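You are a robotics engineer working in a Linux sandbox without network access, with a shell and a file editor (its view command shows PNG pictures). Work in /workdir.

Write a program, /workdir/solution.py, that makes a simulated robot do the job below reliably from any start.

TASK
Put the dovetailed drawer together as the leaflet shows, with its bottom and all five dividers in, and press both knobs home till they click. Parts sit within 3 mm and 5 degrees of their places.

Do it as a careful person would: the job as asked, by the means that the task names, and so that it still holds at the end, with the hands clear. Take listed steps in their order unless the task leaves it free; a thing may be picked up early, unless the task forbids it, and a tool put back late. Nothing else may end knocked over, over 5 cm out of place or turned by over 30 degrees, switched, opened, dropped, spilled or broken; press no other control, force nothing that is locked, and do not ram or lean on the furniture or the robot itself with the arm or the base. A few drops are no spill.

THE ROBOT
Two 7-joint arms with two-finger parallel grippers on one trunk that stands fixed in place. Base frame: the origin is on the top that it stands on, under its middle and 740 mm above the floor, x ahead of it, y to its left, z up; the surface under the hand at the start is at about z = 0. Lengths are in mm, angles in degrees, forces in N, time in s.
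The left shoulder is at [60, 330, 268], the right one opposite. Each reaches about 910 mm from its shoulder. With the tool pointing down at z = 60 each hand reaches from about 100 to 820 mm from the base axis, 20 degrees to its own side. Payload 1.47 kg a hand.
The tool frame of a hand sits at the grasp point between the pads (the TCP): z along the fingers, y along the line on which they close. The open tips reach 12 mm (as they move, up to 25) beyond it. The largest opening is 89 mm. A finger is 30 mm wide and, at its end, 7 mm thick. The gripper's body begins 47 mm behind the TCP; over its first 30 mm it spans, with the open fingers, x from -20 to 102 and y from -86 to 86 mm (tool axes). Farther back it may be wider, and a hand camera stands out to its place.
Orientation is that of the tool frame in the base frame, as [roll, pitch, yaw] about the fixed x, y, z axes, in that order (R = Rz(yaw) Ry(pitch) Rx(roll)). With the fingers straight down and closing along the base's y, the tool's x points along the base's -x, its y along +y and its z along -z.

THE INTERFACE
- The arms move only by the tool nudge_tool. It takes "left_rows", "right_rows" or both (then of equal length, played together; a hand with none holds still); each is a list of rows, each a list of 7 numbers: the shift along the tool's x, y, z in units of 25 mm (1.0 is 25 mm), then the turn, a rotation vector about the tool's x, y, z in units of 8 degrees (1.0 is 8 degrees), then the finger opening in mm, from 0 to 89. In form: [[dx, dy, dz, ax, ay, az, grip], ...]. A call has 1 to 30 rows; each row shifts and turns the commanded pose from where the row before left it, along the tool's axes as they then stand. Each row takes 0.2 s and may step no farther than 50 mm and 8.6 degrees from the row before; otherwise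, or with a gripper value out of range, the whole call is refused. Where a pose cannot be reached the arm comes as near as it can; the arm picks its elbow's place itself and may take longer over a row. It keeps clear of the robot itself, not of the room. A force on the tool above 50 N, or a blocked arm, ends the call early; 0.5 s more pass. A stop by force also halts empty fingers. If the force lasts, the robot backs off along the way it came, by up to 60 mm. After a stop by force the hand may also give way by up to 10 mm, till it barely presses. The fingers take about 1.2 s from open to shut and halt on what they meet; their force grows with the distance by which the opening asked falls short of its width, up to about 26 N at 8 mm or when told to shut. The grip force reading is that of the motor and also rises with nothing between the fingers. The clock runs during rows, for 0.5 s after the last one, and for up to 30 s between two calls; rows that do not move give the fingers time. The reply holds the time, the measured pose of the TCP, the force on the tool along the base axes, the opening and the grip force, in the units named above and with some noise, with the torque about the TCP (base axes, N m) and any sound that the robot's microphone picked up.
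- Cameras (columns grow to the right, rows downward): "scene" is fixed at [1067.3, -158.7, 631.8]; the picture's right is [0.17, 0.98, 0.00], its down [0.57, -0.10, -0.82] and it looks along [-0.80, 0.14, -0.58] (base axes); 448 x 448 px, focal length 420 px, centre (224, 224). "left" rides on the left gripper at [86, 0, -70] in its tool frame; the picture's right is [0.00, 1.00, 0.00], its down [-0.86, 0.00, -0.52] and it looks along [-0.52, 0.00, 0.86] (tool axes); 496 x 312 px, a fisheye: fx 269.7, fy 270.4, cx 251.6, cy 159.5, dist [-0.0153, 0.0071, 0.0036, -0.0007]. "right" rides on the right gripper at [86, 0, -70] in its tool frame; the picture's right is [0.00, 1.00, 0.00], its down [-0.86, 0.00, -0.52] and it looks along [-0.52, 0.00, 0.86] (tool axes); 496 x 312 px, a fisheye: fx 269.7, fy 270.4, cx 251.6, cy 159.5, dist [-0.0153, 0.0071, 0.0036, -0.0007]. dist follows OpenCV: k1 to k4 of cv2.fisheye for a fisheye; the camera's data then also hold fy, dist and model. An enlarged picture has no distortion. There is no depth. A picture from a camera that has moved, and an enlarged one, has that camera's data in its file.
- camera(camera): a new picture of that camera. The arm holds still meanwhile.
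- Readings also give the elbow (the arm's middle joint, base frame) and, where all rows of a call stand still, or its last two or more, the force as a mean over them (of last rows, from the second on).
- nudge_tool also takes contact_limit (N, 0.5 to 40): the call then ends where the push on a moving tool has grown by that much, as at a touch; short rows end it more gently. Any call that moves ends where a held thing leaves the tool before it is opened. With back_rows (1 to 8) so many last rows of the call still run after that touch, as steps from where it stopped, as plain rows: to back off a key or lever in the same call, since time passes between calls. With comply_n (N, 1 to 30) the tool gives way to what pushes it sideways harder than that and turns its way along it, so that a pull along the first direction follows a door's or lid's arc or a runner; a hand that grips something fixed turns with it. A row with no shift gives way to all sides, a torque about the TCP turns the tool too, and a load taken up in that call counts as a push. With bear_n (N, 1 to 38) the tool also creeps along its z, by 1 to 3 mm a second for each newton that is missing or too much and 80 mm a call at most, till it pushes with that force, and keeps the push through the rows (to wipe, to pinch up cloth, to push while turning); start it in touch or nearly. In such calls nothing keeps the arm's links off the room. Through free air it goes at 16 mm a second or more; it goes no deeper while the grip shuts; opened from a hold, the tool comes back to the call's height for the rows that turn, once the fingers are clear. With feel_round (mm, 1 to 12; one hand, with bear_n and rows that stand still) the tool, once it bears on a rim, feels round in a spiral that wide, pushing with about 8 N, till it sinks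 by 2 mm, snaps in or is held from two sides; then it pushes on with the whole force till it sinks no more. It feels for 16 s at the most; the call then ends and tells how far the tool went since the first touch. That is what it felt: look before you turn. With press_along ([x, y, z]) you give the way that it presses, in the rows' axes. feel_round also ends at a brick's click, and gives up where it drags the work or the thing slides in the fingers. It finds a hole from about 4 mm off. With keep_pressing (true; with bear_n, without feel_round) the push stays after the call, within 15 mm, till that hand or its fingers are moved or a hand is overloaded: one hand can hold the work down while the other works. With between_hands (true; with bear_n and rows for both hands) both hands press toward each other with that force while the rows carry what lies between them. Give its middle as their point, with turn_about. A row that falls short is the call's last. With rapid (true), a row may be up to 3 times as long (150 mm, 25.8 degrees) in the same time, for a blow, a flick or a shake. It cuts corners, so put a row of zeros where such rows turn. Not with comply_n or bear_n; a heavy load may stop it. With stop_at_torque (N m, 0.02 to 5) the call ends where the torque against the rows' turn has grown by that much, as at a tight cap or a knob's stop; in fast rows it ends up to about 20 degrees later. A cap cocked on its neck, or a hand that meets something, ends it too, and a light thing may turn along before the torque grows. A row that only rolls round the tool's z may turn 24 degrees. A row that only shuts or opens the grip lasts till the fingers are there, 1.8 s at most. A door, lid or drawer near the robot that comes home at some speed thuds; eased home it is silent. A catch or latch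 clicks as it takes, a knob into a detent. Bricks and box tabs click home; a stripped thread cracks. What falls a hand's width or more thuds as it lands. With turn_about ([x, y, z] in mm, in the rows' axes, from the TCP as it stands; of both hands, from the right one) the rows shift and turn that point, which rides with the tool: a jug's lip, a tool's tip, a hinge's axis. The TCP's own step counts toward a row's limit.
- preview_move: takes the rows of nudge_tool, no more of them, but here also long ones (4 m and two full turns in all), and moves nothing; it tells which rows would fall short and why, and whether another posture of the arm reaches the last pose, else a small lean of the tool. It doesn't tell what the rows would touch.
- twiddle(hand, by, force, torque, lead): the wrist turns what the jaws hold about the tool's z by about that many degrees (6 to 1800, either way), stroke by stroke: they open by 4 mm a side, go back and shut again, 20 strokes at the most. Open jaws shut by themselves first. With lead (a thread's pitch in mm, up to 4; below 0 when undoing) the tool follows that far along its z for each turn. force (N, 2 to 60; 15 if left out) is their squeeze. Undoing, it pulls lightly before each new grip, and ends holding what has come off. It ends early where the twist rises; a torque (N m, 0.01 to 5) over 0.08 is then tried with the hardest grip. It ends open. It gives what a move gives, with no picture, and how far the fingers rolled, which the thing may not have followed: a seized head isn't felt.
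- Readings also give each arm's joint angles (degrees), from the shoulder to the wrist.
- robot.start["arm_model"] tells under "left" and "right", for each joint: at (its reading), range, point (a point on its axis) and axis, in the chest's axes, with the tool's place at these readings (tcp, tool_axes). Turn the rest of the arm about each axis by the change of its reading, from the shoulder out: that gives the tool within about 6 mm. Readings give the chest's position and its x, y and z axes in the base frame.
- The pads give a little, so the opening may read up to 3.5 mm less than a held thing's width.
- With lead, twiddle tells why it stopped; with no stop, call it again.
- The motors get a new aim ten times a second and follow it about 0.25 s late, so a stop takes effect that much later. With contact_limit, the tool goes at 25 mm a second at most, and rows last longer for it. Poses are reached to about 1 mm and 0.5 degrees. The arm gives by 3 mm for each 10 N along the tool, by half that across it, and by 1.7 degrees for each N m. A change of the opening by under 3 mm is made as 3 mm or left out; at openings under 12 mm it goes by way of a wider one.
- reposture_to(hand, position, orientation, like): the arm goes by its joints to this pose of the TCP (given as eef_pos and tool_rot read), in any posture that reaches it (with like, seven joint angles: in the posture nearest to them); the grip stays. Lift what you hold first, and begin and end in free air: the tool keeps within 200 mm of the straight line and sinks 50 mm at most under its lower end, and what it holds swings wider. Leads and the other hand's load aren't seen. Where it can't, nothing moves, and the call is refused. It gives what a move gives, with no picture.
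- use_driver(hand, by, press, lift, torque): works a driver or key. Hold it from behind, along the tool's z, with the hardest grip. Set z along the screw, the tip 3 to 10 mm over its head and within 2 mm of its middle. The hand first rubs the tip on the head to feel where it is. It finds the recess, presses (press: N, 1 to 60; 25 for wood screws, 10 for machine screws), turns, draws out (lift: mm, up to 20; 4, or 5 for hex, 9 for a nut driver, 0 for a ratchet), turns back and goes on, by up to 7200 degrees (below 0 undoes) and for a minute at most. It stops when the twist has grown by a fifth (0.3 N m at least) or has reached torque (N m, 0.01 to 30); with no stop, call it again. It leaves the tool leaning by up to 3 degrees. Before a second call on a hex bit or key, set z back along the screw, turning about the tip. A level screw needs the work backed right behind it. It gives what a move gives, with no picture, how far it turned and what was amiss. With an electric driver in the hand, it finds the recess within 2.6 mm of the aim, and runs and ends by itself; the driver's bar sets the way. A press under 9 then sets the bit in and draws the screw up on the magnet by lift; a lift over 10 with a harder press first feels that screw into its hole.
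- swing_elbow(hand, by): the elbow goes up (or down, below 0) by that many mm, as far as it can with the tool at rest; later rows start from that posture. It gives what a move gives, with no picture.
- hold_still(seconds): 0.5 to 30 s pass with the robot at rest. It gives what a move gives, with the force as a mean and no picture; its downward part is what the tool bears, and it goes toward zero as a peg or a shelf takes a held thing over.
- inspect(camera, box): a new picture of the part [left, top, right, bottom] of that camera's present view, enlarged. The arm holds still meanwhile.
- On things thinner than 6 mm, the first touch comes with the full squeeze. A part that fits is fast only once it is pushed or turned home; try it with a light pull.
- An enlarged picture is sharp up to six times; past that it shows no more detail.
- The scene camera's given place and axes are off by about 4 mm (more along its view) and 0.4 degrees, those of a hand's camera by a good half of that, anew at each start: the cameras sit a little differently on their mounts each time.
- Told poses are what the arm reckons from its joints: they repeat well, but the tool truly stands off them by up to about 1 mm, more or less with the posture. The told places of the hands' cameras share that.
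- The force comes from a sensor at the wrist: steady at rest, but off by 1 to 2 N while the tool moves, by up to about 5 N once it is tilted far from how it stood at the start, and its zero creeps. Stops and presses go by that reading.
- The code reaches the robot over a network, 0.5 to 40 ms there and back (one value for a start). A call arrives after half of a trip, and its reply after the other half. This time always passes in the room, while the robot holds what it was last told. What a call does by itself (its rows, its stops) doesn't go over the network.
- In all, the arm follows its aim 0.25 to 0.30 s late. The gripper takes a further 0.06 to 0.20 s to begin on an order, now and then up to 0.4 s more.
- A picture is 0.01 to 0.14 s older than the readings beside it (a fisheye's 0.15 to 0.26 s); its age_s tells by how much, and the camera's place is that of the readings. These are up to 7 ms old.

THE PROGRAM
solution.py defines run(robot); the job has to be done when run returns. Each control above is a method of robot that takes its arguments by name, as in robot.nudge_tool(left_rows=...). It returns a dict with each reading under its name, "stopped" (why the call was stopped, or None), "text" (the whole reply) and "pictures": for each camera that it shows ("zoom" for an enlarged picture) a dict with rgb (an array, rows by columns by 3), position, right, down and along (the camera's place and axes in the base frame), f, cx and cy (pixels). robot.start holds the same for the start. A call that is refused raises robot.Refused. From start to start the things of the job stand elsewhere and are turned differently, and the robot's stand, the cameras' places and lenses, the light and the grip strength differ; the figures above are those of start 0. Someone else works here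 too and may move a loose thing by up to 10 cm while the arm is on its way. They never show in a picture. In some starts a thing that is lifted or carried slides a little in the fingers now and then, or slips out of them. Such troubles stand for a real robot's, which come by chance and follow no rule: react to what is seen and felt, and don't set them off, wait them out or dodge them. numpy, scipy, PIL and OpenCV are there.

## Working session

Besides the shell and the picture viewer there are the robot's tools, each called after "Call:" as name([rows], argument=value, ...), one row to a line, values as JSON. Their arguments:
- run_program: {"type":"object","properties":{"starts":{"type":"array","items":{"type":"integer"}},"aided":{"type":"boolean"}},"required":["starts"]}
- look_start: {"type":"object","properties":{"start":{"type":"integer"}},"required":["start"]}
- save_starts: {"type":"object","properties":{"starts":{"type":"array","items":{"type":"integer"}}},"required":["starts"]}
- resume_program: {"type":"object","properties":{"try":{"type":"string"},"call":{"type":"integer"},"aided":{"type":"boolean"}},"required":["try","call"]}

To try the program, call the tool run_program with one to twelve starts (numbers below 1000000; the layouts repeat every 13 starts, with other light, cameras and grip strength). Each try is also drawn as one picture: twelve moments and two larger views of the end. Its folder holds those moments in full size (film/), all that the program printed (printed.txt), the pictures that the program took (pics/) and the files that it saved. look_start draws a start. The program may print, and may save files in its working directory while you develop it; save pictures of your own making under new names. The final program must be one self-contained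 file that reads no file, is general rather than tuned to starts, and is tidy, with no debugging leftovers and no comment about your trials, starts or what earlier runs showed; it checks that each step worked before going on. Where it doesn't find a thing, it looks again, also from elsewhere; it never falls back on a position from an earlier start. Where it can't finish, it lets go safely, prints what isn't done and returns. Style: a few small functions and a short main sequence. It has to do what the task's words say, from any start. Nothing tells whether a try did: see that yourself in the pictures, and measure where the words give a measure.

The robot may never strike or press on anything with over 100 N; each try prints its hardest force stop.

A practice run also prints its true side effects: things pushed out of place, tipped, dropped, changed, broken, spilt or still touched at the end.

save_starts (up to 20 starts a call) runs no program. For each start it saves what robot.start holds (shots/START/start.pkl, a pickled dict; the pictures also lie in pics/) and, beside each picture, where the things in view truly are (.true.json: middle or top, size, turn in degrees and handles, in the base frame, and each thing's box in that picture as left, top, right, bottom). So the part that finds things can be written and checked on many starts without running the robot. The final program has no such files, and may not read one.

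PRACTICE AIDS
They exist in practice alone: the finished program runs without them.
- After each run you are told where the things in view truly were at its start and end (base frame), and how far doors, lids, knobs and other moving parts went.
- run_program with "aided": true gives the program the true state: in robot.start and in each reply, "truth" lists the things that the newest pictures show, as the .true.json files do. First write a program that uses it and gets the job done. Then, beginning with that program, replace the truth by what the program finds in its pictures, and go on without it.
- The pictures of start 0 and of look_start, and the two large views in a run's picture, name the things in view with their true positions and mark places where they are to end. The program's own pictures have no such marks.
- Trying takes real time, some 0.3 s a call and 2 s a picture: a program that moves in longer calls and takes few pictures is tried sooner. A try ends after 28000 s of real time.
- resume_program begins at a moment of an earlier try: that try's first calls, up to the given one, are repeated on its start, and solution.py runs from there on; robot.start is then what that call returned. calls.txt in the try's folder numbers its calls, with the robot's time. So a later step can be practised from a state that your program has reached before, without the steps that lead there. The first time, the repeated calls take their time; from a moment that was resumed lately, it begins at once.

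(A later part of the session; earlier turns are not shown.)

```bash
cd /workdir; cat src/d_chain.py src/e_arm.py src/f_ground.py src/g_cell.py
```

```text
# ---------------------------------------------------------------- the arms

class Chain:
    """Kinematics of one arm; angles in degrees, any number of postures at once."""

    def __init__(self, model, chest):
        self.range = np.array(model["range"])
        self.zero = np.array(model["at"])
        self.axis = np.array(model["axis"]) / norm(model["axis"], axis=1)[:, None]
        self.point = np.array(model["point"]) + chest
        self.tool = pose(*(model["tcp"] + chest))
        self.tool[:3, :3] = Rotation.from_matrix(np.transpose(model["tool_axes"])).as_matrix()
        M = self.links(np.zeros((1, 7)))[0]
        self.axis = np.einsum("jab,jb->ja", M[:7, :3, :3], self.axis)
        self.point = np.einsum("jab,jb->ja", M[:7, :3, :3], self.point) + M[:7, :3, 3]
        self.tool, self.zero = M[7], np.zeros(7)

    def links(self, q):
        """How each of the seven links has moved from the zero posture, then the tool's pose."""
        a = np.radians(q - self.zero)[..., None, None]
        K = np.cross(np.eye(3), self.axis[:, None, :])
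        S = np.tile(np.eye(4), (len(q), 8, 1, 1))
        S[:, :7, :3, :3] += np.sin(a) * K + (1 - np.cos(a)) * (K @ K)
        S[:, :7, :3, 3] = self.point - np.einsum("njab,jb->nja", S[:, :7, :3, :3], self.point)
        S[:, 7] = self.tool
        for j in range(1, 8):
            S[:, j] = S[:, j - 1] @ S[:, j]
        return S

    def solve(self, T, q, steps=40):
        """Postures near q that put the tool at T, and which of them do."""
        for _ in range(steps):
            M = self.links(q)
            tcp = M[:, 7]
            miss = np.hstack([(T[..., :3, 3] - tcp[:, :3, 3]) / 300,
                              turn_of(T[..., :3, :3] @ tcp[:, :3, :3].transpose(0, 2, 1))])
            size = norm(miss, axis=1)
            axis = np.einsum("njab,jb->nja", M[:, :7, :3, :3], self.axis)
            point = np.einsum("njab,jb->nja", M[:, :7, :3, :3], self.point) + M[:, :7, :3, 3]
            J = np.concatenate([np.cross(axis, tcp[:, None, :3, 3] - point) / 300, axis], axis=2)
            ease = np.radians(np.clip(q, self.range[:, 0] + 12, self.range[:, 1] - 12) - q) * 0.3
            want = miss * np.minimum(1, 0.4 / (size + 1e-9))[:, None] - np.einsum("nja,nj->na", J, ease)
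            gain = np.linalg.solve(J.transpose(0, 2, 1) @ J + 2e-4 * np.eye(6), want[..., None])
            q = np.clip(q + np.degrees((J @ gain)[..., 0] + ease), *self.range.T)
        return q, size < 2e-3

    def seeds(self, T):
        """A spread of elbow-up postures that face T."""
        d = T[:3, 3] - 200 * T[:3, 2] - self.point[0]
        facing = np.degrees(np.arctan2(d[1], d[0])) * self.axis[0, 2]
        return np.array([[facing - swing, -20, swing, 130, roll, 70, wrist] for swing in (-90, -40, 0, 40, 90)
                         for roll in (-70, 0, 70) for wrist in (-120, 0, 120)], float)

    def strain(self, q):
        """How awkward postures are: near a stop, wrist straight or bent backward, or elbow swung far out."""
        margin = np.minimum(q - self.range[:, 0], self.range[:, 1] - q)
        stops = 4 * np.maximum(0, 1 - margin / 20) ** 2 + np.maximum(0, 5 - margin) ** 2
        return (stops.sum(1) + np.clip(1 - q[:, 5] / 25, 0, 1) ** 2 * 4
                + (q[:, 2] / 90) ** 2 + (q[:, 4] / 150) ** 2 + (np.maximum(0, abs(q[:, 1]) - 50) / 40) ** 2)


def tip_reach(opening):
    """How far the fingertips reach beyond the TCP."""
    return np.interp(opening, (25, 40, 60, 89), (25, 24.1, 20.8, 12.4))


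def hand_shape(opening):
    """Balls (x, y, z, radius) and boxes that cover a hand, in its tool frame."""
    y, tip, knuckle = opening / 2, tip_reach(opening), np.interp(opening, (0, 36, 89), (44, 60, 79))
    balls = [(0, 0, -70, 24), (86, 0, -70, 24), (55, 0, -95, 24), (-55, 0, -110, 24)]
    boxes = [((-22, -52, -150), (22, 52, -47))]
    for s in (-1, 1):
        balls += [(x, s * (y + out), tip - z, r) for x in (-10, 0, 10) for out, z, r in ((3.5, 4, 4), (6, 16, 7), (6, 29, 7))]
        balls += [(0, s * (y + 12), tip - 46, 14), (0, s * (y + 26), tip - 63, 14), (0, s * knuckle, -43 - y ** 2 / 73, 12)]
        balls += [(-9, s * 39, -60, 15), (9, s * 39, -60, 15), (0, s * 30, -75, 24), (0, s * 15, -105, 42)]
        boxes += [np.sort([(-17, s * (y - 1.5), tip + 2), (17, s * (y + 10), tip - 42)], 0),
                  np.sort([(-12, s * y, tip - 4), (12, s * (y + 17), -50)], 0)]
    return np.array(balls), np.array(boxes)


def spacing(a, b):
    """All distances between two stacks of point sets."""
    return np.sqrt(abs((a ** 2).sum(2)[:, :, None] - 2 * a @ b.transpose(0, 2, 1) + (b ** 2).sum(2)[:, None]))


AWAY = pose(120, 0, 40)  # a step out of the narrow places between the shoulders
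ASIDE = "aside"  # stands for the posture of an arm that will make way


class Arm:
    """One arm with its hand and camera: its readings, its moves and what they would run into."""

    def __init__(self, cell, name):
        start = cell.robot.start
        self.cell, self.name, self.hand = cell, name, Body(name)
        self.held, self.watching, self.clicked = None, False, False
        self.home, self.homes, self.refused = None, [], []
        self.chain = Chain(start["arm_model"][name], np.array(start["chest position"]))
        self.read(start)
        self.aim, self.grip = self.hand.local, min(89, self.opening)
        self.mount = inv(self.hand.local) @ camera_pose(start["pictures"][name])
        self.camera = Body("camera", local=self.mount, parent=self.hand)
        self.camera.table_tones = []
        self.witness = Body("witness", parent=self.camera)  # the camera as it stands for the other arm's reckoning
        _, shoulder, upper, elbow, _, wrist, flange = self.chain.point
        inward, bend = np.array([0, -np.sign(shoulder[1]), 0]), flange - (0, 0, 97)
        foot, neck, forearm = shoulder * (1, 1, 0) + (9, 0, 0), shoulder + (0, 0, 110), wrist - (0, 0, 262)
        tubes = [(0, foot + (0, 0, 20), foot + (0, 0, 50), 74, 2), (0, foot + (0, 0, 95), foot, 66, 1),
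                 (0, shoulder * (1, 1, 0.53), shoulder - (0, 0, 70), 56, 2), (0, shoulder - 18 * inward, shoulder, 56, 1),
                 (1, shoulder + 73 * inward, neck + 73 * inward, 54, 3), (1, neck, upper - (0, 0, 60), 52, 3),
                 (2, elbow + 20 * inward, elbow - 62 * inward, 55, 2),
                 (3, (elbow + forearm) / 2 - 64 * inward, forearm - 64 * inward, 53, 2), (3, forearm, wrist - (0, 0, 90), 50, 4),
                 (4, wrist - (0, 0, 70) - 45 * inward, wrist - 55 * inward, 47, 2),
                 (5, wrist + 15 * inward, bend - (0, 0, 10), 48, 2), (5, bend + (0, 0, 45), flange, 48, 2)]
        self.link = np.array([link for link, _, _, _, n in tubes for _ in range(n)])
        self.tubes = np.array([(*p, r) for _, a, b, r, n in tubes for p in np.linspace(a, b, n)])

    def read(self, reply):
        get = lambda key: np.array(reply[f"{self.name}_{key}"])
        self.hand.local = pose(*get("eef_pos"), *get("tool_rot"))
        self.q, self.opening = get("joint angles"), float(get("opening"))
        self.force, self.torque = get("ft_force"), 1000 * get("ft_torque")
        self.hand.boxes = hand_shape(self.opening)[1]

    @property
    def other(self):
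        return next(arm for arm in self.cell.arms if arm is not self)

    def balls(self, q, opening, load=None):
        """Centres and radii of balls that cover the arm in each posture, with the part that it carries."""
        hand = hand_shape(opening)[0]
        if load is not None:
            hand = np.vstack([hand, np.insert(apply(load.local, load.points[::7]), 3, 3, axis=1)])
        balls = np.vstack([self.tubes, hand])
        M = self.chain.links(q)[:, np.r_[self.link, [7] * len(hand)]]
        return np.einsum("nbij,bj->nbi", M[..., :3, :3], balls[:, :3]) + M[..., :3, 3], balls[:, 3]

    def clashes(self, q, opening, load=None, bodies=None, other_q=None, margin=8, swung=True):
        """How badly each posture runs into known things, the robot itself and the unknown. A swing needs more room."""
        centres, radii = self.balls(q, opening, load)
        link = np.r_[self.link, [7] * (len(radii) - len(self.link))]
        folded = (spacing(centres[:, link > 3], centres[:, link < 2]) - radii[link < 2] - radii[link > 3, None]).min((1, 2))
        centres, radii = centres[:, link > 1], radii[link > 1]
        room = np.full(centres.shape[:2], 1e3)
        for body in self.cell.bodies if bodies is None else bodies:
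            if body.rides(self.hand) or body is self.other.hand:
                continue
            local = apply(inv(body.world()), centres)
            for low, high in body.boxes:
                out = np.maximum(low - local, local - high)
                room = np.minimum(room, norm(np.maximum(out, 0), axis=2) + np.minimum(out.max(2), 0) - radii)
        postures = self.other.homes if other_q is ASIDE else np.array([self.other.q if other_q is None else other_q])
        theirs, sizes = self.other.balls(postures, self.other.opening)
        n = len(self.tubes) if other_q is ASIDE else None
        sizes[3:] += 9
        apart = np.max([(spacing(centres, balls[None, :n]) - sizes[:n] - radii[:, None]).min((1, 2)) for balls in theirs], 0)
        own = np.min([folded - (5 if swung else 20), apart - 5, (norm(centres[..., :2], axis=2) - radii).min(1) - 20], 0)
        cramped = np.maximum(30 * swung - own, 0) ** 2 / 4 ** swung + np.clip(20 - own, 0, 20) ** 2 / 25
        bumped = sum(50 * (norm(centres - place, axis=2) - radii < 40).any(1) for place in self.cell.bumps)
        return np.array([(np.maximum(margin - room, 0) ** 2 / 25 + np.maximum(2 - room, 0) ** 2).sum(1),
                         np.minimum(cramped, 120 + cramped / 20),  # the robot itself refuses what is truly too near
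                         self.cell.ground.risk(centres, radii + margin - 8) + bumped])

    def clash(self, q, opening, **scene):
        return self.clashes(q, opening, **scene).sum(0)

    def lowness(self, q):
        """The cost of coming down to where a loose thing may have been moved."""
        centres, radii = self.balls(q, self.opening, self.held)
        return np.clip(120 - (centres[..., 2] - radii)[:, len(self.tubes):].min(1), 0, 60) / 3

    def plan(self, poses, opening, **scene):
        """The cost and the postures of the best way to lead the tool through these poses, to one that it can swing to."""
        q, ok = self.chain.solve(poses[0], np.vstack([self.chain.seeds(poses[0]), self.q]))
        q, path, worst, best = q[ok], [], 0, (1e4, None)
        legs = [[poses[0]] + [T for A, B in zip(poses, poses[1:]) for T in between(A, B, 50, 15)]]
        for leg in legs + [between(poses[-1], AWAY @ poses[-1], 50, 15)] * (len(poses) > 1) if ok.any() else ():
            for T in leg:
                q, ok = self.chain.solve(T, q, 6)
                failed = 1e4 * ~ok + sum(35 * (abs(q - bad).max(1) < 20) for bad in self.refused[-5:])
                worst = np.maximum(worst, failed + self.chain.strain(q) + self.clash(q, opening, swung=False, **scene))
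                path.append(q)
            cost = np.maximum(worst, self.clash(q, opening, **scene))
            k = np.argmin(cost + abs(q - self.q).max(1) / 400)
            if best[1] is None or cost[k] < best[0] - 5:
                best = cost[k], np.array(path)[:, k]
            if best[0] < worst.min() + 5:
                break
        return best

    def stations(self, ends, rng):
        """The two end postures, and a cloud of others about them, above them and toward the resting postures."""
        tools = self.chain.links(ends)[:, 7]
        lifted = [self.chain.solve(pose(x, 0, z) @ tools, ends, 15)[0] for x, z in product((0, 120), (100, 250))]
        anchors = np.vstack([ends, ends, ends, *lifted, self.homes])
        a, b = anchors[rng.integers(len(anchors), size=(2, 400))]
        cloud = a + (b - a) * rng.uniform(size=(400, 1)) + rng.normal(size=(400, 7)) * rng.uniform(0, 30, (400, 1))
        return np.vstack([anchors[4:], np.clip(cloud, *self.chain.range.T)])

    def route(self, goal, attempt=0):
        """Postures to pass through, straight in the joints, to come to the goal clear of everything; or None."""
        ends = np.array([self.q, goal])
        clashes = lambda q: np.vstack([self.clashes(q, self.opening, self.held, margin=30), self.lowness(q)])
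        allowed = clashes(ends)

        def excess(q):
            nearness = np.maximum(1 - spacing(q[None], ends[None]) / 40, 0)
            return np.maximum(clashes(q) - (allowed[:, None] * nearness).max(2), 0).sum(0)

        along = lambda a, b: excess(np.linspace(a, b, int(norm(b - a) / 5) + 3)).max()
        if not attempt and along(*ends) < 1:
            return ends
        nodes = self.stations(ends, np.random.default_rng(attempt))
        price = (excess(nodes) + self.chain.strain(nodes) / 2) * (np.arange(len(nodes)) > 1)
        weights, checked, best = (spacing(nodes[None], nodes[None])[0] / 100) ** 2 + 0.6 + price, {}, (np.inf, None)
        weights[0, 1] += 50 * attempt
        for _ in range(120):
            before, legs = dijkstra(weights, indices=0, return_predecessors=True)[1], [(1, 1)]
            while legs[0][0]:
                legs.insert(0, (before[legs[0][0]], legs[0][0]))
            fresh = [leg for leg in legs[:-1] if leg not in checked]
            for leg in fresh:
                checked[leg] = along(*nodes[list(leg)])
                weights[leg] += checked[leg]
            best = min(best, (sum(checked[leg] for leg in legs[:-1]), nodes[[a for a, _ in legs]]), key=lambda entry: entry[0])
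            if not fresh or best[0] < 1:
                break
        return best[1] if best[0] < 40 else None

    def swing(self, goal):
        """Go by the joints to a posture; where the robot refuses a leg, try another route. Returns whether it got there."""
        self.watching, away = False, self.chain.solve(AWAY @ self.aim, self.q[None], 10)[0][0]
        if np.subtract(*self.clash(np.array([self.q, away]), self.opening, bodies=[])) > 15:
            self.move(AWAY @ self.aim)
        for attempt in range(3):
            way, leg = self.route(goal, attempt), 30 if attempt else 70
            if way is not None and all(self.take_posture(q) for a, b in zip(way, way[1:])
                                       for q in np.linspace(a, b, int(abs(b - a).max() // leg) + 2)[1:]):
                return True
        self.refused.append(goal)
        return False

    def reposture(self, q):
        """Returns the robot's reply, or None if it refuses."""
        T = self.chain.links(q[None])[0, 7]
        try:
            reply = self.cell.call("reposture_to", hand=self.name, position=T[:3, 3].tolist(),
                                   orientation=angles_of(T), like=q.tolist())
        except self.cell.robot.Refused:
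            return None
        self.aim = self.hand.local if reply["stopped"] else T
        self.check_hold()
        return reply

    def take_posture(self, q):
        """Swing one leg. A hand that meets something goes back, and the place is avoided from then on."""
        before, reply = self.q, self.reposture(q)
        if reply and ("force" in str(reply["stopped"]) or norm(self.force) > 15):
            self.cell.bumps += [self.hand.local[:3, 3], self.camera.world()[:3, 3]]
            self.reposture(before)
            self.cell.choose_homes()
            raise Trouble(f"the {self.name} hand has met something")
        return bool(reply) and not reply["stopped"]

    def move(self, *poses, step=30, turn=6, grip=None, wait=0, **options):
        """Lead the tool straight through these poses. Returns False if a touch ended the move."""
        self.grip = self.grip if grip is None else grip
        path = [self.aim] + [T for A, B in zip((self.aim, *poses), poses) for T in between(A, B, step, turn)]
        path += path[-1:] * wait
        shifts = [inv(A) @ B for A, B in zip(path, path[1:])]
        rows = [[*(S[:3, 3] / 25).tolist(), *(np.degrees(turn_of(S[:3, :3])) / 8).tolist(), self.grip] for S in shifts]
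        for first in range(0, len(rows), 30):
            reply = self.cell.call("nudge_tool", **{f"{self.name}_rows": rows[first:first + 30]}, **options)
            goal = path[min(first + 30, len(rows))]
            self.clicked |= any(sound in str(reply.get("heard")) for sound in ("snap", "click"))
            if "contact_limit" in options and "out of reach" in reply["text"]:
                self.refused.append(self.q)
            stopped = reply["stopped"] or gap(goal, self.hand.local)[0] > 12
            self.aim = self.hand.local if stopped or "bear_n" in options else goal
            self.check_hold()
            if stopped:
                return False
        return True

    def check_hold(self):
        if self.held and self.opening < 1.5:
            part, self.held = self.held, None
            part.attach(None)
            raise Trouble(f"the {part.name} has slipped out of the {self.name} hand")

    def steer(self, T, point=(0, 0, 0), along=(0, 0, 1)):
        """Go to a pose, till a point of the tool is on the line through its place. Returns the offset of the aim."""
        offset = np.zeros(3)
        for tolerance in (0.4, 0.5, 0.6, 0.7, 0.8, 0.8):
            self.move(pose(*offset) @ T, step=15, turn=3)
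            miss = apply(T, point) - apply(self.hand.local, point)
            if norm(np.cross(miss, along)) < tolerance:
                break
            offset = np.clip(offset + 0.5 * miss, -1.5, 1.5)
        return self.aim @ inv(T)

    def look(self, *spots, camera=None):
        """Views from the hand's camera: the whole picture, and an enlarged one for each (point, width) in it."""
        def view(picture):
            hands = {self.hand: camera_pose(picture) @ inv(self.mount), self.other.hand: self.other.hand.local}
            return View(picture, camera or self.camera, hands)

        self.cell.call("hold_still", seconds=0.5)
        views = [view(self.cell.robot.camera(camera=self.name)["pictures"][self.name])]
        whole, frame = views[0], np.array(views[0].tones.shape[1::-1])
        for point, width in (spot for spot in spots if whole.inside(whole.project([spot[0]]), -20)[0]):
            half = np.clip(width / 2 * whole.picture["f"] / norm(apply(whole.frame(), point)), 40, frame[1] / 2)
            middle = np.clip(whole.project([point])[0], half, frame - half)
            box = [*(middle - half).tolist(), *(middle + half).tolist()]
            views.append(view(self.cell.robot.inspect(camera=self.name, box=box)["pictures"]["zoom"]))
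        return views

    def scan(self):
        """A wide view to search in."""
        balls = [ball for arm in self.cell.arms for ball in zip(arm.balls(arm.q[None], 0)[0][0], arm.tubes[:, 3].clip(0, 56) - 5)]
        return self.look()[0].prepare([self.cell.stand, self.hand, self.other.hand], balls)


# ---------------------------------------------------------------- the table and what stands on it

class Ground:
    """How high things may stand over each spot: a place is empty if the table or the floor shows through it."""

    CELL, TALL = 10, 280
    CORNER = np.array([-300, -800, 0])
    SPOTS = np.stack(np.meshgrid(np.arange(-300, 900, 10), np.arange(-800, 800, 10), 0, indexing="ij"), -1)[:, :, 0]

    def __init__(self, room, views=(), known=()):
        self.height = np.full(self.SPOTS.shape[:2], float(self.TALL))
        top, floor = np.zeros((2, *self.height.shape))
        beside = self.under(known, 18)
        for view in views:
            warmth, behind = view.warmth(), view.covered(known, 7)
            clear, known_clear = (ndimage.binary_opening((warmth < 0.11) | mask, iterations=2) for mask in (False, behind))
            for z in (0, 15, 30, 45, 60, 80, 100, 130, 160, 200, 240):
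                empty = self.lookup(view, clear + 0.4 * known_clear, z) > np.where(beside, 0.2, 0.7)
                self.height[empty & (self.height > z)] = z
            top += self.lookup(view, (abs(warmth) < 0.15) | behind, 0)
            floor += self.lookup(view, warmth < -0.28, 0)
        self.table = (top > 0.5) & (floor < 0.5)
        solid = np.arange(0, 420, self.CELL) < self.height[..., None]
        self.field = self.CELL * (ndimage.distance_transform_edt(~solid) - 0.5
                                  - np.minimum(ndimage.distance_transform_edt(solid), 3))
        patches = ndimage.label(ndimage.binary_opening(self.table, iterations=2))[0]
        largest = 1 + np.argmax(np.bincount(patches.ravel(), minlength=2)[1:])
        around = self.SPOTS[ndimage.binary_dilation(patches == largest, iterations=7)]
        outline = cv2.convexHull(((np.vstack([room, around]) - self.CORNER)[:, 1::-1] / self.CELL).astype(np.int32))
        inside = cv2.fillConvexPoly(np.zeros(top.shape, np.uint8), outline, 1) | (floor > 0.5)
        self.walls = self.CELL * (ndimage.distance_transform_edt(inside) - ndimage.distance_transform_edt(1 - inside))

    def under(self, bodies, margin):
        """The spots that lie under these bodies, or no more than the margin beside them."""
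        mask = np.zeros(self.height.shape, bool)
        for body in bodies:
            local = apply(inv(body.world()), self.SPOTS + body.world()[:3, 3] * (0, 0, 1))[..., :2]
            for low, high in body.boxes:
                mask |= ((local > low[:2] - margin) & (local < high[:2] + margin)).all(-1)
        return mask

    def lookup(self, view, image, z):
        pixels = view.project((self.SPOTS + (0, 0, z)).reshape(-1, 3)).reshape(*self.height.shape, 2)
        return sample(image.astype(np.float32), pixels, cv2.BORDER_CONSTANT)

    def at(self, grid, points):
        cells = np.moveaxis((points - self.CORNER) / self.CELL, -1, 0)[:grid.ndim]
        return ndimage.map_coordinates(grid.astype(float, copy=False), cells, order=1, mode="nearest")

    def risk(self, centres, radii):
        """The cost of balls that reach into places not seen to be empty, or to where a wall may be."""
        depth = radii - np.minimum(self.at(self.field, centres), self.at(self.walls, centres))
        return (np.maximum(depth, 0) ** 2 / 150 + (centres[..., 2] > 150) * np.maximum(depth - 20, 0) ** 2 / 20).sum(-1)


HOPELESS = 300


def looking(spot, yaw, dip=90):
    """The pose of an upright camera at the spot that looks along the yaw, so many degrees downward."""
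    return pose(*spot, ry=dip - 90, rz=yaw) @ pose(rx=180, rz=-90)


class Cell:
    """The robot and all that it knows of its table."""

    def __init__(self, robot):
        self.robot = robot
        self.arms = [Arm(self, "left"), Arm(self, "right")]
        self.stand = Body("stand", boxes=[((-70, -44, 0), (80, 44, 130)), ((-22, -22, 0), (22, 22, 900))])
        self.top = Body("table", boxes=[((-2000, -2000, -100), (2000, 2000, -3))])
        self.parts, self.views, self.close_views, self.bumps = [], [], [], []
        ring = np.array([(np.cos(a), np.sin(a), 0) for a in np.arange(12) * np.pi / 6])
        self.room = np.vstack([centre + radius * ring for arm in self.arms for centre, radius in
                               ((arm.chain.point[0], 200), (arm.aim[:3, 3], 130), (arm.chain.point[0] + (300, 0, 0), 130))])
        self.ground = Ground(self.room)
        self.choose_homes()

    @property
    def bodies(self):
        return self.parts + [self.stand, self.top] + [arm.hand for arm in self.arms]

    def call(self, tool, **arguments):
        reply = getattr(self.robot, tool)(**arguments)
        for arm in self.arms:
            arm.read(reply)
        return reply

    def choose_homes(self):
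        """Give each arm its resting postures: the clear ones among some folded and some upright ones, turned outward."""
        homes = np.array([(-outward, -33, 0, 100, 0, 110, 0) for outward in (70, 45, 20, 0)]
                         + [(-outward, -20, 0, 35, 0, 35, 0) for outward in (0, 60, 120, 165, -45)], float)
        for arm in self.arms:
            cost = arm.clash(homes, 89, other_q=homes[0], margin=40)
            arm.homes = homes[cost < cost.min() + 3]
            arm.home = arm.homes[0]

    def rest(self, arm):
        """Swing an arm to its resting posture, after the other one if that is in the way; failing that, to a nearer one."""
        home = lambda a: abs(a.q - a.home).max() < 5 or a.swing(a.home)
        for posture in (arm.home, *arm.homes[np.argsort(norm(arm.homes - arm.q, axis=1))[:2]]):
            arm.home = posture
            if home(arm) or home(arm.other) and home(arm):
                return
        raise Trouble(f"the {arm.name} arm finds no way back")

    def make_way(self, arm, path, opening):
        """Rest the other arm where it leaves room for this one's path."""
        idle = arm.other
        hindrance = [arm.clashes(path, opening, bodies=[], other_q=home)[1].max() + k / 4 + (abs(home - idle.q).max() > 5)
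                     for k, home in enumerate(idle.homes)]
        idle.home = idle.homes[np.argmin(hindrance)]
        self.rest(idle)

    def go(self, arm, poses, opening, alone=True, without=None):
        """Swing an arm to the last of these poses, in a posture from which it can go back through them all."""
        bodies = [b for b in self.bodies if b is not without]
        for _ in range(3):
            cost, path = arm.plan(poses, opening, bodies=bodies, other_q=ASIDE)
            if cost < HOPELESS and alone and not arm.other.held:
                self.make_way(arm, path, opening)
            cost, path = arm.plan(poses, opening, bodies=bodies)
            if cost < HOPELESS and arm.swing(path[-1]):
                if gap(arm.aim, poses[-1])[0] < 10 or arm.move(poses[-1]):
                    return
                arm.refused.append(path[-1])
        raise Trouble(f"the {arm.name} arm finds no clear way")

    def gaze(self, arms, target, yaws, dips):
        """Bring the camera of one of these arms to look at a point, best along these yaws. Returns that arm, or None."""
        best = 15, None, None
        for off, dip, distance, roll in product((0, 25, -25, 50, -50), dips, (260, 340), (180, 0)):
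            loss = abs(off) / 15 + (dip != dips[0]) + (distance - 260) / 60
            for arm, yaw in product(arms, yaws) if loss + 1 < best[0] else ():
                camera = looking(target, yaw + off, dip) @ pose(z=-distance, rz=roll) @ pose(rx=-8)
                cost, path = arm.plan([camera @ inv(arm.mount)], 0, margin=28, other_q=None if arm.other.held else arm.other.home)
                if cost + loss < best[0] and arm.other.held:
                    way = arm.route(path[0])
                    cost += HOPELESS if way is None else 3 * (len(way) - 2)
                best = min(best, (cost + loss, arm, path), key=lambda entry: entry[0])
        _, arm, path = best
        if arm:
            if not arm.other.held:
                self.rest(arm.other)
            arm.move(grip=0, wait=1)
            if arm.swing(path[0]):
                return arm
            arm.swing(arm.home)

    def watch(self, arm, target, yaws):
        """Let the other hand's camera look on from the side at a point where this arm is about to work."""
        if self.gaze([arm.other], target, yaws, (30, 45)):
            arm.other.watching, arm.other.witness.local = True, np.eye(4)

    def survey(self):
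        """Look down on the table from a net of places, going outward as far as the table is seen to go."""
        spots = [np.array([x, y, 450.0]) for x in (130, 330, 530) for y in range(-600, 700, 200)]
        self.views, self.close_views, near = [], [], np.indices((15, 15, 1)).reshape(3, -1).T * 10 - (70, 70, 0)
        for arm in sorted(self.arms, key=lambda a: a.aim[2, 3]):
            arm.move(pose(z=max(0, 340 - arm.aim[2, 3])) @ arm.aim, grip=89, wait=1)
            self.views.append(arm.scan())
        self.rest(self.arms[1])
        for arm, side in zip(self.arms, (1, -1)):
            mine = [s for s in spots if s[1] * side >= 0 and norm(s[:2]) > 150]
            while True:
                self.ground = Ground(self.room, self.views, self.parts)
                ready = [s for s in mine if self.ground.at(self.ground.table, s + near).mean() > 0.25]
                if not ready:
                    break
                spot = min(ready, key=lambda s: norm(s - arm.camera.world()[:3, 3]))
                mine = [s for s in mine if s is not spot]
                facing = np.degrees(np.arctan2(*(spot - arm.chain.point[0])[1::-1]))
                plans = [arm.plan([looking(spot, facing + yaw) @ inv(arm.mount)], 89) for yaw in (0, 60, -60, 180)]
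                cost, path = min(plans, key=lambda plan: plan[0])
                if cost < 12 and arm.swing(path[0]):
                    self.views.append(arm.scan())
            self.rest(arm)
```

```bash
cd /workdir; cat src/h_find.py src/i_job.py
```

```text
# ---------------------------------------------------------------- finding the parts

SURE = 0.5  # the share of its edges that has to be seen of a part
LOST = pose(x=-3000)
PITCH = 3
SPOTS = np.stack(np.meshgrid(np.arange(-150, 800, PITCH), np.arange(-650, 750, PITCH), 0, indexing="ij"), -1)[:, :, 0]


def ends(part, height=1, T=None):
    """Spots for enlarged pictures of the part's ends, at this share of its height."""
    T = part.world() if T is None else T
    if part.name == "knob":
        return [(apply(T, (15, 0, 0)), 60)]
    length, _, top = part.size
    return [(point, 60) for point in apply(T, [(x, 0, top * height) for x in (15 - length / 2, length / 2 - 15)])]


def wood_at(views, z, known):
    """A map of where wood is at the height z: there it shows in nearly all the views."""
    total, worst, count = np.zeros((3, *SPOTS.shape[:2]), np.float32)
    for view in views:
        wood = np.maximum(np.clip((view.warmth() - 0.12) / 0.3, 0, 1), view.picture["rgb"][..., 0] > 250)
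        pixels = view.project((SPOTS + (0, 0, z)).reshape(-1, 3)).reshape(*total.shape, 2)
        value = sample(wood.astype(np.float32), pixels)
        steep = norm(SPOTS - view.picture["position"], axis=2) < 1.6 * view.picture["position"][2]
        seen = view.inside(pixels) & steep & ~np.isnan(value)
        doubt = np.where(seen, (1 - value) ** 2, 0)
        total, worst, count = total + doubt, np.maximum(worst, doubt), count + seen
    wood = np.clip(1 - (total - 0.5 * worst * (count > 4)) / np.sqrt(count + 1) * 2, 0, 1) * np.minimum(count / 2, 1)
    for part in known:
        local = apply(inv(part.world()), SPOTS + (0, 0, z))
        for low, high in part.boxes:
            wood[((local > low - 6) & (local < high + 6)).all(-1)] = 0
    return wood


def bars(wood, length, width, count):
    """Poses of the strips in the map that are most like a lone bar of this size."""
    reach = int(np.hypot(length, width) / 2 / PITCH) + 10
    cells = np.moveaxis(np.indices((2 * reach + 1, 2 * reach + 1, 1))[..., 0] - reach, 0, -1) * PITCH
    scores, half = [], np.array([length, width]) / 2
    for yaw in range(0, 180, 3):
        x, y = (abs(apply(pose(rz=-yaw), cells)[..., :2]) - half).transpose(2, 0, 1)
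        zones = ((x < -4) & (y < -1), 1), ((x < 0) & (abs(y - 12) < 3), -0.7), ((abs(x - 14) < 9) & (y < -1), -0.4)
        scores.append(cv2.filter2D(wood, -1, sum(zone * weight / zone.sum() for zone, weight in zones)))
    best, yaws, found = np.max(scores, 0), np.argmax(scores, 0) * 3, []
    while len(found) < count and best.max() > 0.25:
        peak = np.unravel_index(np.argmax(best), best.shape)
        found.append(pose(*SPOTS[peak], rz=yaws[peak]))
        best[(abs(apply(inv(found[-1]), SPOTS)[..., :2]) < half + (0, 9)).all(-1)] = 0
    return found


def blobs(wood, count):
    """Poses of the patches in the map that are most like a lone thing of a knob's size."""
    score = ndimage.gaussian_filter(wood, 6 / PITCH) - 1.5 * ndimage.gaussian_filter(wood, 20 / PITCH)
    peaks = (score == ndimage.maximum_filter(score, 9)) & (score > 0.08)
    return [pose(*spot) for spot in SPOTS[peaks][np.argsort(-score[peaks])[:count]]]


def rests(part, fallen):
    """The ways in which the part may rest, as (pose, a height at which it shows as a bar, that bar's width)."""
    _, thickness, height = part.size
    if fallen:
        return [(pose(0, side * height / 2, thickness / 2, rx=side * 90), thickness, height) for side in (1, -1)]
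    return [(pose(z=12), height, 10) if thickness < 6 else (np.eye(4), height - 12, 10)]


def guesses(cell, views, part, fallen):
    """Where the part may be by the wood in the views, each as (level place, its pose on that place)."""
    known = [p for p in cell.parts if not p.rides(part)]
    if part.name == "knob":
        return [(T @ pose(rz=yaw), Knob.LYING) for T in blobs(wood_at(views, 12, known), 8) for yaw in range(0, 360, 45)]
    lead = next((p for p in cell.parts if p.parent is part), part)
    middle = apply(lead.local, lead.middle)
    ways = rests(part, fallen) if lead is part else [(pose(y=-middle[1]), middle[2] + lead.size[2] / 2 - 12, 10)]
    return [(T @ pose(rz=flip), rest) for rest, z, width in ways
            for T in bars(wood_at(views, z, known), lead.size[0], width, 5) for flip in (0, 180)]


Trial = namedtuple("Trial", "part local pivot share weight put_off", defaults=[0, 0, False])


def try_out(cell, views, trial, search, rise=0):
    """Fit a part that is not yet found from a trial pose; rise is how unsure its height is."""
    part = trial.part
    part.local, part.pivot = trial.local, trial.pivot
    near = sorted(views, key=lambda view: norm(view.picture["position"] - trial.local[:3, 3]))[:8]
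    unsure = (4, 4, rise, 0, 0, 15) if part.name == "knob" else (5, 4, rise, 0, 0, 2)
    found = np.hstack(list(fit(near, cell.bodies, {part: unsure}, search).values()))
    middles = [apply(p.world(), p.middle) for p in cell.parts if p.rides(part) and len(p.points)]
    found &= not any(body.holds(middles, 5) for body in cell.parts if not body.rides(part) and len(body.points))
    local, part.local = raised(part.local, trial.local[2, 3] - part.local[2, 3]), LOST
    return trial._replace(local=local, share=share(found), weight=weight(found))


def locate(cell, parts, fallen=False, hunches=()):
    """Find these like parts in the wide views, and make sure of each from close by."""
    places = guesses(cell, cell.views, parts[0], fallen)
    trials = [Trial(part, T @ rest, rest) for part in parts for T, rest in places] + list(hunches)
    trials = [try_out(cell, cell.views, trial, 10) for trial in trials]
    for _ in range(4 + 2 * len(parts)):
        trials = [t for t in trials if t.part.local is LOST]
        best = max(trials, key=lambda t: t.share, default=None)
        if best is None or best.share < 0.25:
            break
        middle, yaw = apply(best.local, best.part.middle), yaw_of(best.local)
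        here = [t for t in trials if norm(apply(t.local, t.part.middle) - middle) < 30]
        trials = [t for t in trials if not any(t is h for h in here)]
        arm = cell.gaze(cell.arms, middle, (yaw + 90, yaw - 90), (75, 55))
        if not arm and not best.put_off:
            trials += [t._replace(share=t.share / 2, put_off=True) for t in here]
            continue
        close = arm.look(*ends(best.part, T=best.local)) if arm else cell.views
        results = sorted((try_out(cell, close, t, 6, 3) for t in here), key=lambda t: -t.weight)
        best = results[0]
        results += [try_out(cell, close, best._replace(part=p), 4, 3) for p in parts if p.local is LOST]
        results += [try_out(cell, close, best._replace(local=pose(x, y) @ best.local), 6, 3)
                    for x, y in product((-9, 0, 9), repeat=2) if 0.4 < best.share < 0.75]
        print("LOCATE", best.part.name, middle[:2], round(best.share, 2), [f"{t.part.name[0]} {t.share:.2f} {t.weight:.0f}" for t in results[:3] + results[len(here):]])
        best = max(results, key=lambda t: t.weight)
        if best.share > (0.7 if best.part.name == "knob" else 0.6):
            best.part.local, best.part.pivot = best.local, best.pivot
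            cell.close_views += close if arm else []


def calibrate(cell, boards):
    """Find how the cameras truly sit on the hands, from the same boards seen from many places."""
    free = {board: (2, 2, 0, 0, 0, 1) for board in boards if board.parent is None and board.local is not LOST}
    if free:
        free.update({arm.camera: (2.5, 2.5, 5, 0.3, 0.3, 0.3) for arm in cell.arms})
        fit(cell.views + cell.close_views, cell.bodies, free, 6)


# ---------------------------------------------------------------- the drawer and where to build it

TILT = 40


class Kit:
    """The parts of the drawer, each with its seat in the drawer."""

    def __init__(self):
        self.drawer = Body("drawer", (232, 18, 62), local=LOST)
        self.front, self.back = make_front(), make_back()
        self.sides = [make_side("left side", -1), make_side("right side", 1)]
        self.rack, (self.bottom, *self.dividers) = make_rack()
        self.knobs = [Knob(), Knob()]
        self.boards = [self.front, *self.sides, self.back]
        self.parts = self.boards + [self.rack, self.bottom] + self.dividers + self.knobs
        seats = [pose(y=-9)] + [pose(x, SIDE_Y, rz=90) for x in (-SIDE_X, SIDE_X)] + [pose(0, BACK_Y, 12), None]
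        seats += [pose(0, 0, 10, rx=-90)] + [pose(0, y, 12) for y in LONG_Y]
        seats += [pose(SHORT_X[k], np.mean(LONG_Y), 12, rz=90) for k in (1, 0, 2)]
        seats += [pose(x, -35.5, HOLE_Z, rz=90) for x in (-HOLE_X, HOLE_X)]
        for part, seat in zip(self.parts, seats):
            part.seat = seat
            part.local = LOST if part.parent is None else part.local


def grasps(part):
    """Tool poses on the part with which it can be set in; the end of a board that lies under the camera stays in view."""
    if part.name == "knob":
        return holds(part)[:1]
    length, _, height = part.size
    shift = 0 if part.name == "front" else max(0, length / 2 - 76)
    depth = {"front": 31, "long divider": 18, "short divider": 18}.get(part.name, 22)
    flips = (0,) if "side" in part.name else (0, 180)
    return [pose(rz=flip) @ pose(-shift, 0, height + 25 - depth) @ DOWN for flip in flips]


def knob_holds():
    """Tool poses on a lying knob: upright by its head, then leaning by its head, by its two ends and by its peg."""
    leans = list(product((25, -25, 42, -42), (0, 22, -22), (0, 180)))
    ways = [(0, 12.9, 0, flip, -3, 14.6) for flip in (0, 180)]
    ways += [(0, 12.9, lean, flip + skew, -8 * np.sign(lean), 16) for lean, skew, flip in leans]
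    ways += [(10.5, 8.5, lean, 90 + flip + skew, -9 * np.sign(lean), 18.5 + abs(lean) / 18) for lean, skew, flip in leans]
    ways += [(22.5, 2.3, 66, skew, -15, 25) for skew in (0, 12, -12, 24, -24)]
    return [inv(Knob.LYING) @ pose(x, 0, z, ry=lean, rz=yaw) @ pose(shift, 0, height) @ DOWN for x, z, lean, yaw, shift, height in ways]


def holds(part):
    """Tool poses on the part with which it can be taken from above, as it now stands or lies."""
    if part.name == "knob":
        return knob_holds()
    length, thickness, height = part.size
    found = grasps(part) + [pose(z=height, rx=180) @ grasp for grasp in grasps(part)]
    for end, face, flip in product((-1, 1), (90, -90), (0, 180)) if height < 80 else ():
        over = max(tip_reach(height) + 0.7 - thickness / 2, 18)
        found.append(pose(end * (length / 2 - 18), 0, height / 2, rx=face) @ pose(z=over, rz=flip) @ DOWN)
    return [hold for hold in found if (part.world() @ hold)[2, 2] < -0.68]


def span(part, hold):
    """The part's width between the fingers."""
    if part.name == "knob":
        return 37.7 if abs(hold[0, 1]) > 0.7 else 12.5 if hold[0, 3] > 20 else 25
    return part.size[1 if abs(hold[1, 1]) > 0.7 else 2]


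def seats(part):
    """The poses in the drawer that are equally right for the part."""
    alike = part.name not in ("front", "left side", "right side", "knob")
    return [part.seat, part.seat @ pose(rz=180)] if alike else [part.seat]


def tilted(site, angle):
    """The drawer's pose when it is tipped over the outer lower edge of its front."""
    return site @ pose(y=-18) @ pose(rx=angle) @ pose(y=18)


def backing(x):
    """The pose of the shut fingers that stand behind the back."""
    return pose(x, BACK_Y + 22, 43, rz=-90) @ DOWN


def pressing(knob, before):
    """The pose of the shut fingers that stand so far before the head of a seated knob."""
    return knob.seat @ pose(-24.5 - before, 0, 12) @ DOWN


def way_in(site, part, seat, grasp):
    """The tool's poses from the part's seat outward."""
    if part.name == "bottom":
        return [tilted(site, TILT) @ pose(y=y) @ seat @ grasp for y in (0, 160)] + [
            tilted(site, TILT) @ pose(0, 175, 50) @ seat @ grasp]
    T = site @ seat @ grasp
    if part.name == "knob":
        out = site @ pose(y=-25) @ seat @ grasp
        return [T, out, raised(out, 110)]
    return [T, raised(T, 130)]


def backed_off(T):
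    """The tool's pose well back along its axis, and well up."""
    return raised(T @ pose(z=-130), max(0, 100 + 130 * T[2, 2]))


def way_up(part, hold):
    """The tool's poses from a hold to where it is free of the part, and the opening for that way."""
    T = part.world() @ hold
    return [T, T @ pose(z=-40) if part.name == "bottom" else backed_off(T)], span(part, hold) + (12 if part.name == "knob" else 18)


def helping(site, part, kit):
    """The ways in which the other hand can hold the drawer meanwhile, each as (poses, opening)."""
    if part.name == "bottom":
        holds = [kit.front.seat @ grasp for grasp in grasps(kit.front)]
        return [([tilted(site, TILT) @ T, site @ T, raised(site @ T, 130)], 36) for T in holds]
    if part.name == "knob":
        T = site @ backing(part.seat[0, 3])
        return [([T, raised(T, 130)], 0)]
    return []


def ways_to_pick(cell, part, bodies):
    """The usable holds of the part where it is, as (cost, arm, hold)."""
    others = [b for b in bodies if b is not part]
    picks = [(arm.plan(*way_up(part, hold), bodies=others, other_q=ASIDE)[0] + 20 * abs(hold[0, 1]), arm, hold)
             for arm in cell.arms for hold in holds(part)]
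    return sorted((pick for pick in picks if pick[0] < HOPELESS), key=lambda pick: pick[0])


Way = namedtuple("Way", "cost picker hold arm grasp seat aid", defaults=[None] * 6)


def best_way(cell, kit, site, part, bodies, picks):
    """The cheapest way to bring the part to its seat, with the picker's own hold or passed to the other hand."""
    best = Way(HOPELESS)
    for passed, (pick_cost, picker, hold), grasp in product((False, True), picks, grasps(part)):
        if passed:
            suits = part.name == "bottom" or part.name != "knob" and hold[:3, 2] @ grasp[:3, 2] < 0.5
        else:
            suits = np.less(gap(hold, grasp), (40, 40) if picker.held else (25, 12)).all()
        arm, grasp, pick_cost = (picker.other, grasp, pick_cost + 8) if passed else (picker, hold, pick_cost)
        if not suits or pick_cost + 2 > best.cost:
            continue
        aids = [(*arm.other.plan(poses, opening, bodies=[b for b in bodies if b not in (kit.front, kit.back)], other_q=ASIDE), poses)
                for poses, opening in helping(site, part, kit)] or [(0, [ASIDE], None)]
        aid_cost, aid_path, aid = min(aids, key=lambda a: a[0])
        for seat in seats(part) if pick_cost + aid_cost < best.cost else ():
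            cost, _ = arm.plan(way_in(site, part, seat, grasp), part.size[1] + 6, bodies=bodies, other_q=aid_path[0])
            best = min(best, Way(pick_cost + aid_cost + cost, picker, hold, arm, grasp, seat, aid), key=lambda w: w.cost)
    return best


def free_room(cell, bodies):
    """A map of the distance to the table's edge, or to the nearest thing on it."""
    ground = cell.ground
    free = ground.table & (ground.height < 20) & ~ground.under(bodies, 5)
    return ground.CELL * (ndimage.distance_transform_edt(free) - ndimage.distance_transform_edt(~free))


def choose_site(cell, kit):
    """A free place for the drawer at which the arms can do every step."""
    fixed = [cell.stand, cell.top, kit.rack]
    standing = [p for p in kit.parts if p is not kit.front and p not in kit.knobs]
    patch = lambda xs, ys: np.array([(x, y, 0) for x in xs for y in ys], float)
    foot, ahead = patch(np.linspace(-112, 112, 9), np.linspace(-18, 146, 7)), patch((-70, -35, 0, 35, 70), (-70, -45, 165))
    now, later = free_room(cell, standing), free_room(cell, [kit.rack])
    middles, ranked = patch(range(100, 600, 20), range(-400, 420, 20)), []
    for yaw in range(0, 360, 15):
        turn = pose(rz=yaw) @ pose(y=-64)
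        room = cell.ground.at(now, middles[:, None] + apply(turn, foot)).min(1)
        spare = cell.ground.at(later, middles[:, None] + apply(turn, ahead)).min(1)
        knobs = sum((abs(apply(inv(turn), k.world()[:3, 3] - middles)[:, :2] - (0, 45)) < (145, 135)).all(1) for k in kit.knobs)
        wrists = [middles[:, None] + apply(turn, [(0, -s * 250 + 100, 0)]) for s in (1, -1)]
        reach = [[(norm(w[:, 0, :2] - arm.chain.point[0, :2], axis=1) - 350) ** 2 for arm in cell.arms] for w in wrists]
        strain = np.minimum(reach[0][0] + reach[1][1], reach[0][1] + reach[1][0]) / 6000 + 8 * turn[1, 0] ** 2
        cost = np.maximum(35 - room, 0) / 4 + np.maximum(15 - spare, 0) / 5 + 2 * knobs + strain
        ranked += [(c, pose(*m) @ turn) for c, m in zip(cost[room > 10], middles[room > 10])]
    checks = [kit.bottom, kit.knobs[0], kit.knobs[1], *kit.sides, kit.back, kit.dividers[0], kit.dividers[-1], kit.front]
    scene = {p: fixed + (standing if p in kit.boards[:3] else kit.dividers if p is kit.bottom else []) for p in checks}
    picks = {p: ways_to_pick(cell, p, fixed) for p in checks if p not in kit.knobs}
    picks.update({k: [(0, arm, grasps(k)[0]) for arm in cell.arms] for k in kit.knobs})
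    best, tried = (np.inf, None), []
    for cost, site in sorted(ranked, key=lambda entry: entry[0]):
        if len(tried) == 14 or cost + 5 > best[0]:
            break
        if all(gap(site, T)[0] > 50 or gap(site, T)[1] > 25 for T in tried):
            tried.append(site)
            for part in checks:
                if cost < best[0] and picks[part]:
                    others = [b for b in scene[part] if b is not part]
                    cost += best_way(cell, kit, site, part, others, picks[part]).cost - picks[part][0][0]
            best = min(best, (cost, site), key=lambda entry: entry[0])
    if best[1] is None:
        raise Trouble("there is no room to build the drawer")
    return best[1]


def take_stock(cell, kit):
    """Survey the table, and find the drawer and every part that is not in it."""
    holders = [body for body in (kit.drawer, kit.rack) if any(part.parent is body for part in kit.parts)]
    groups = [[body] for body in holders] + [[kit.front], [kit.back], kit.sides, [kit.bottom], kit.dividers[:2],
                                             kit.dividers[2:], kit.knobs]
    groups = [loose for group in groups if (loose := [part for part in group if part.parent is None])]
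    hunches = [Trial(part, part.local, part.pivot) for group in groups for part in group if part.local is not LOST]
    for hunch in hunches:
        hunch.part.local = LOST
    cell.parts = kit.parts
    cell.survey()
    for fallen, group in product((False, True), groups):
        lost = [part for part in group if part.local is LOST]
        if lost:
            locate(cell, lost, fallen, [hunch for hunch in hunches if hunch.part in lost])
            if lost[0] in (kit.front, *kit.sides) and not hunches:
                calibrate(cell, kit.boards + [kit.rack])
    cell.ground = Ground(cell.room, cell.views, kit.parts)
    cell.choose_homes()
```

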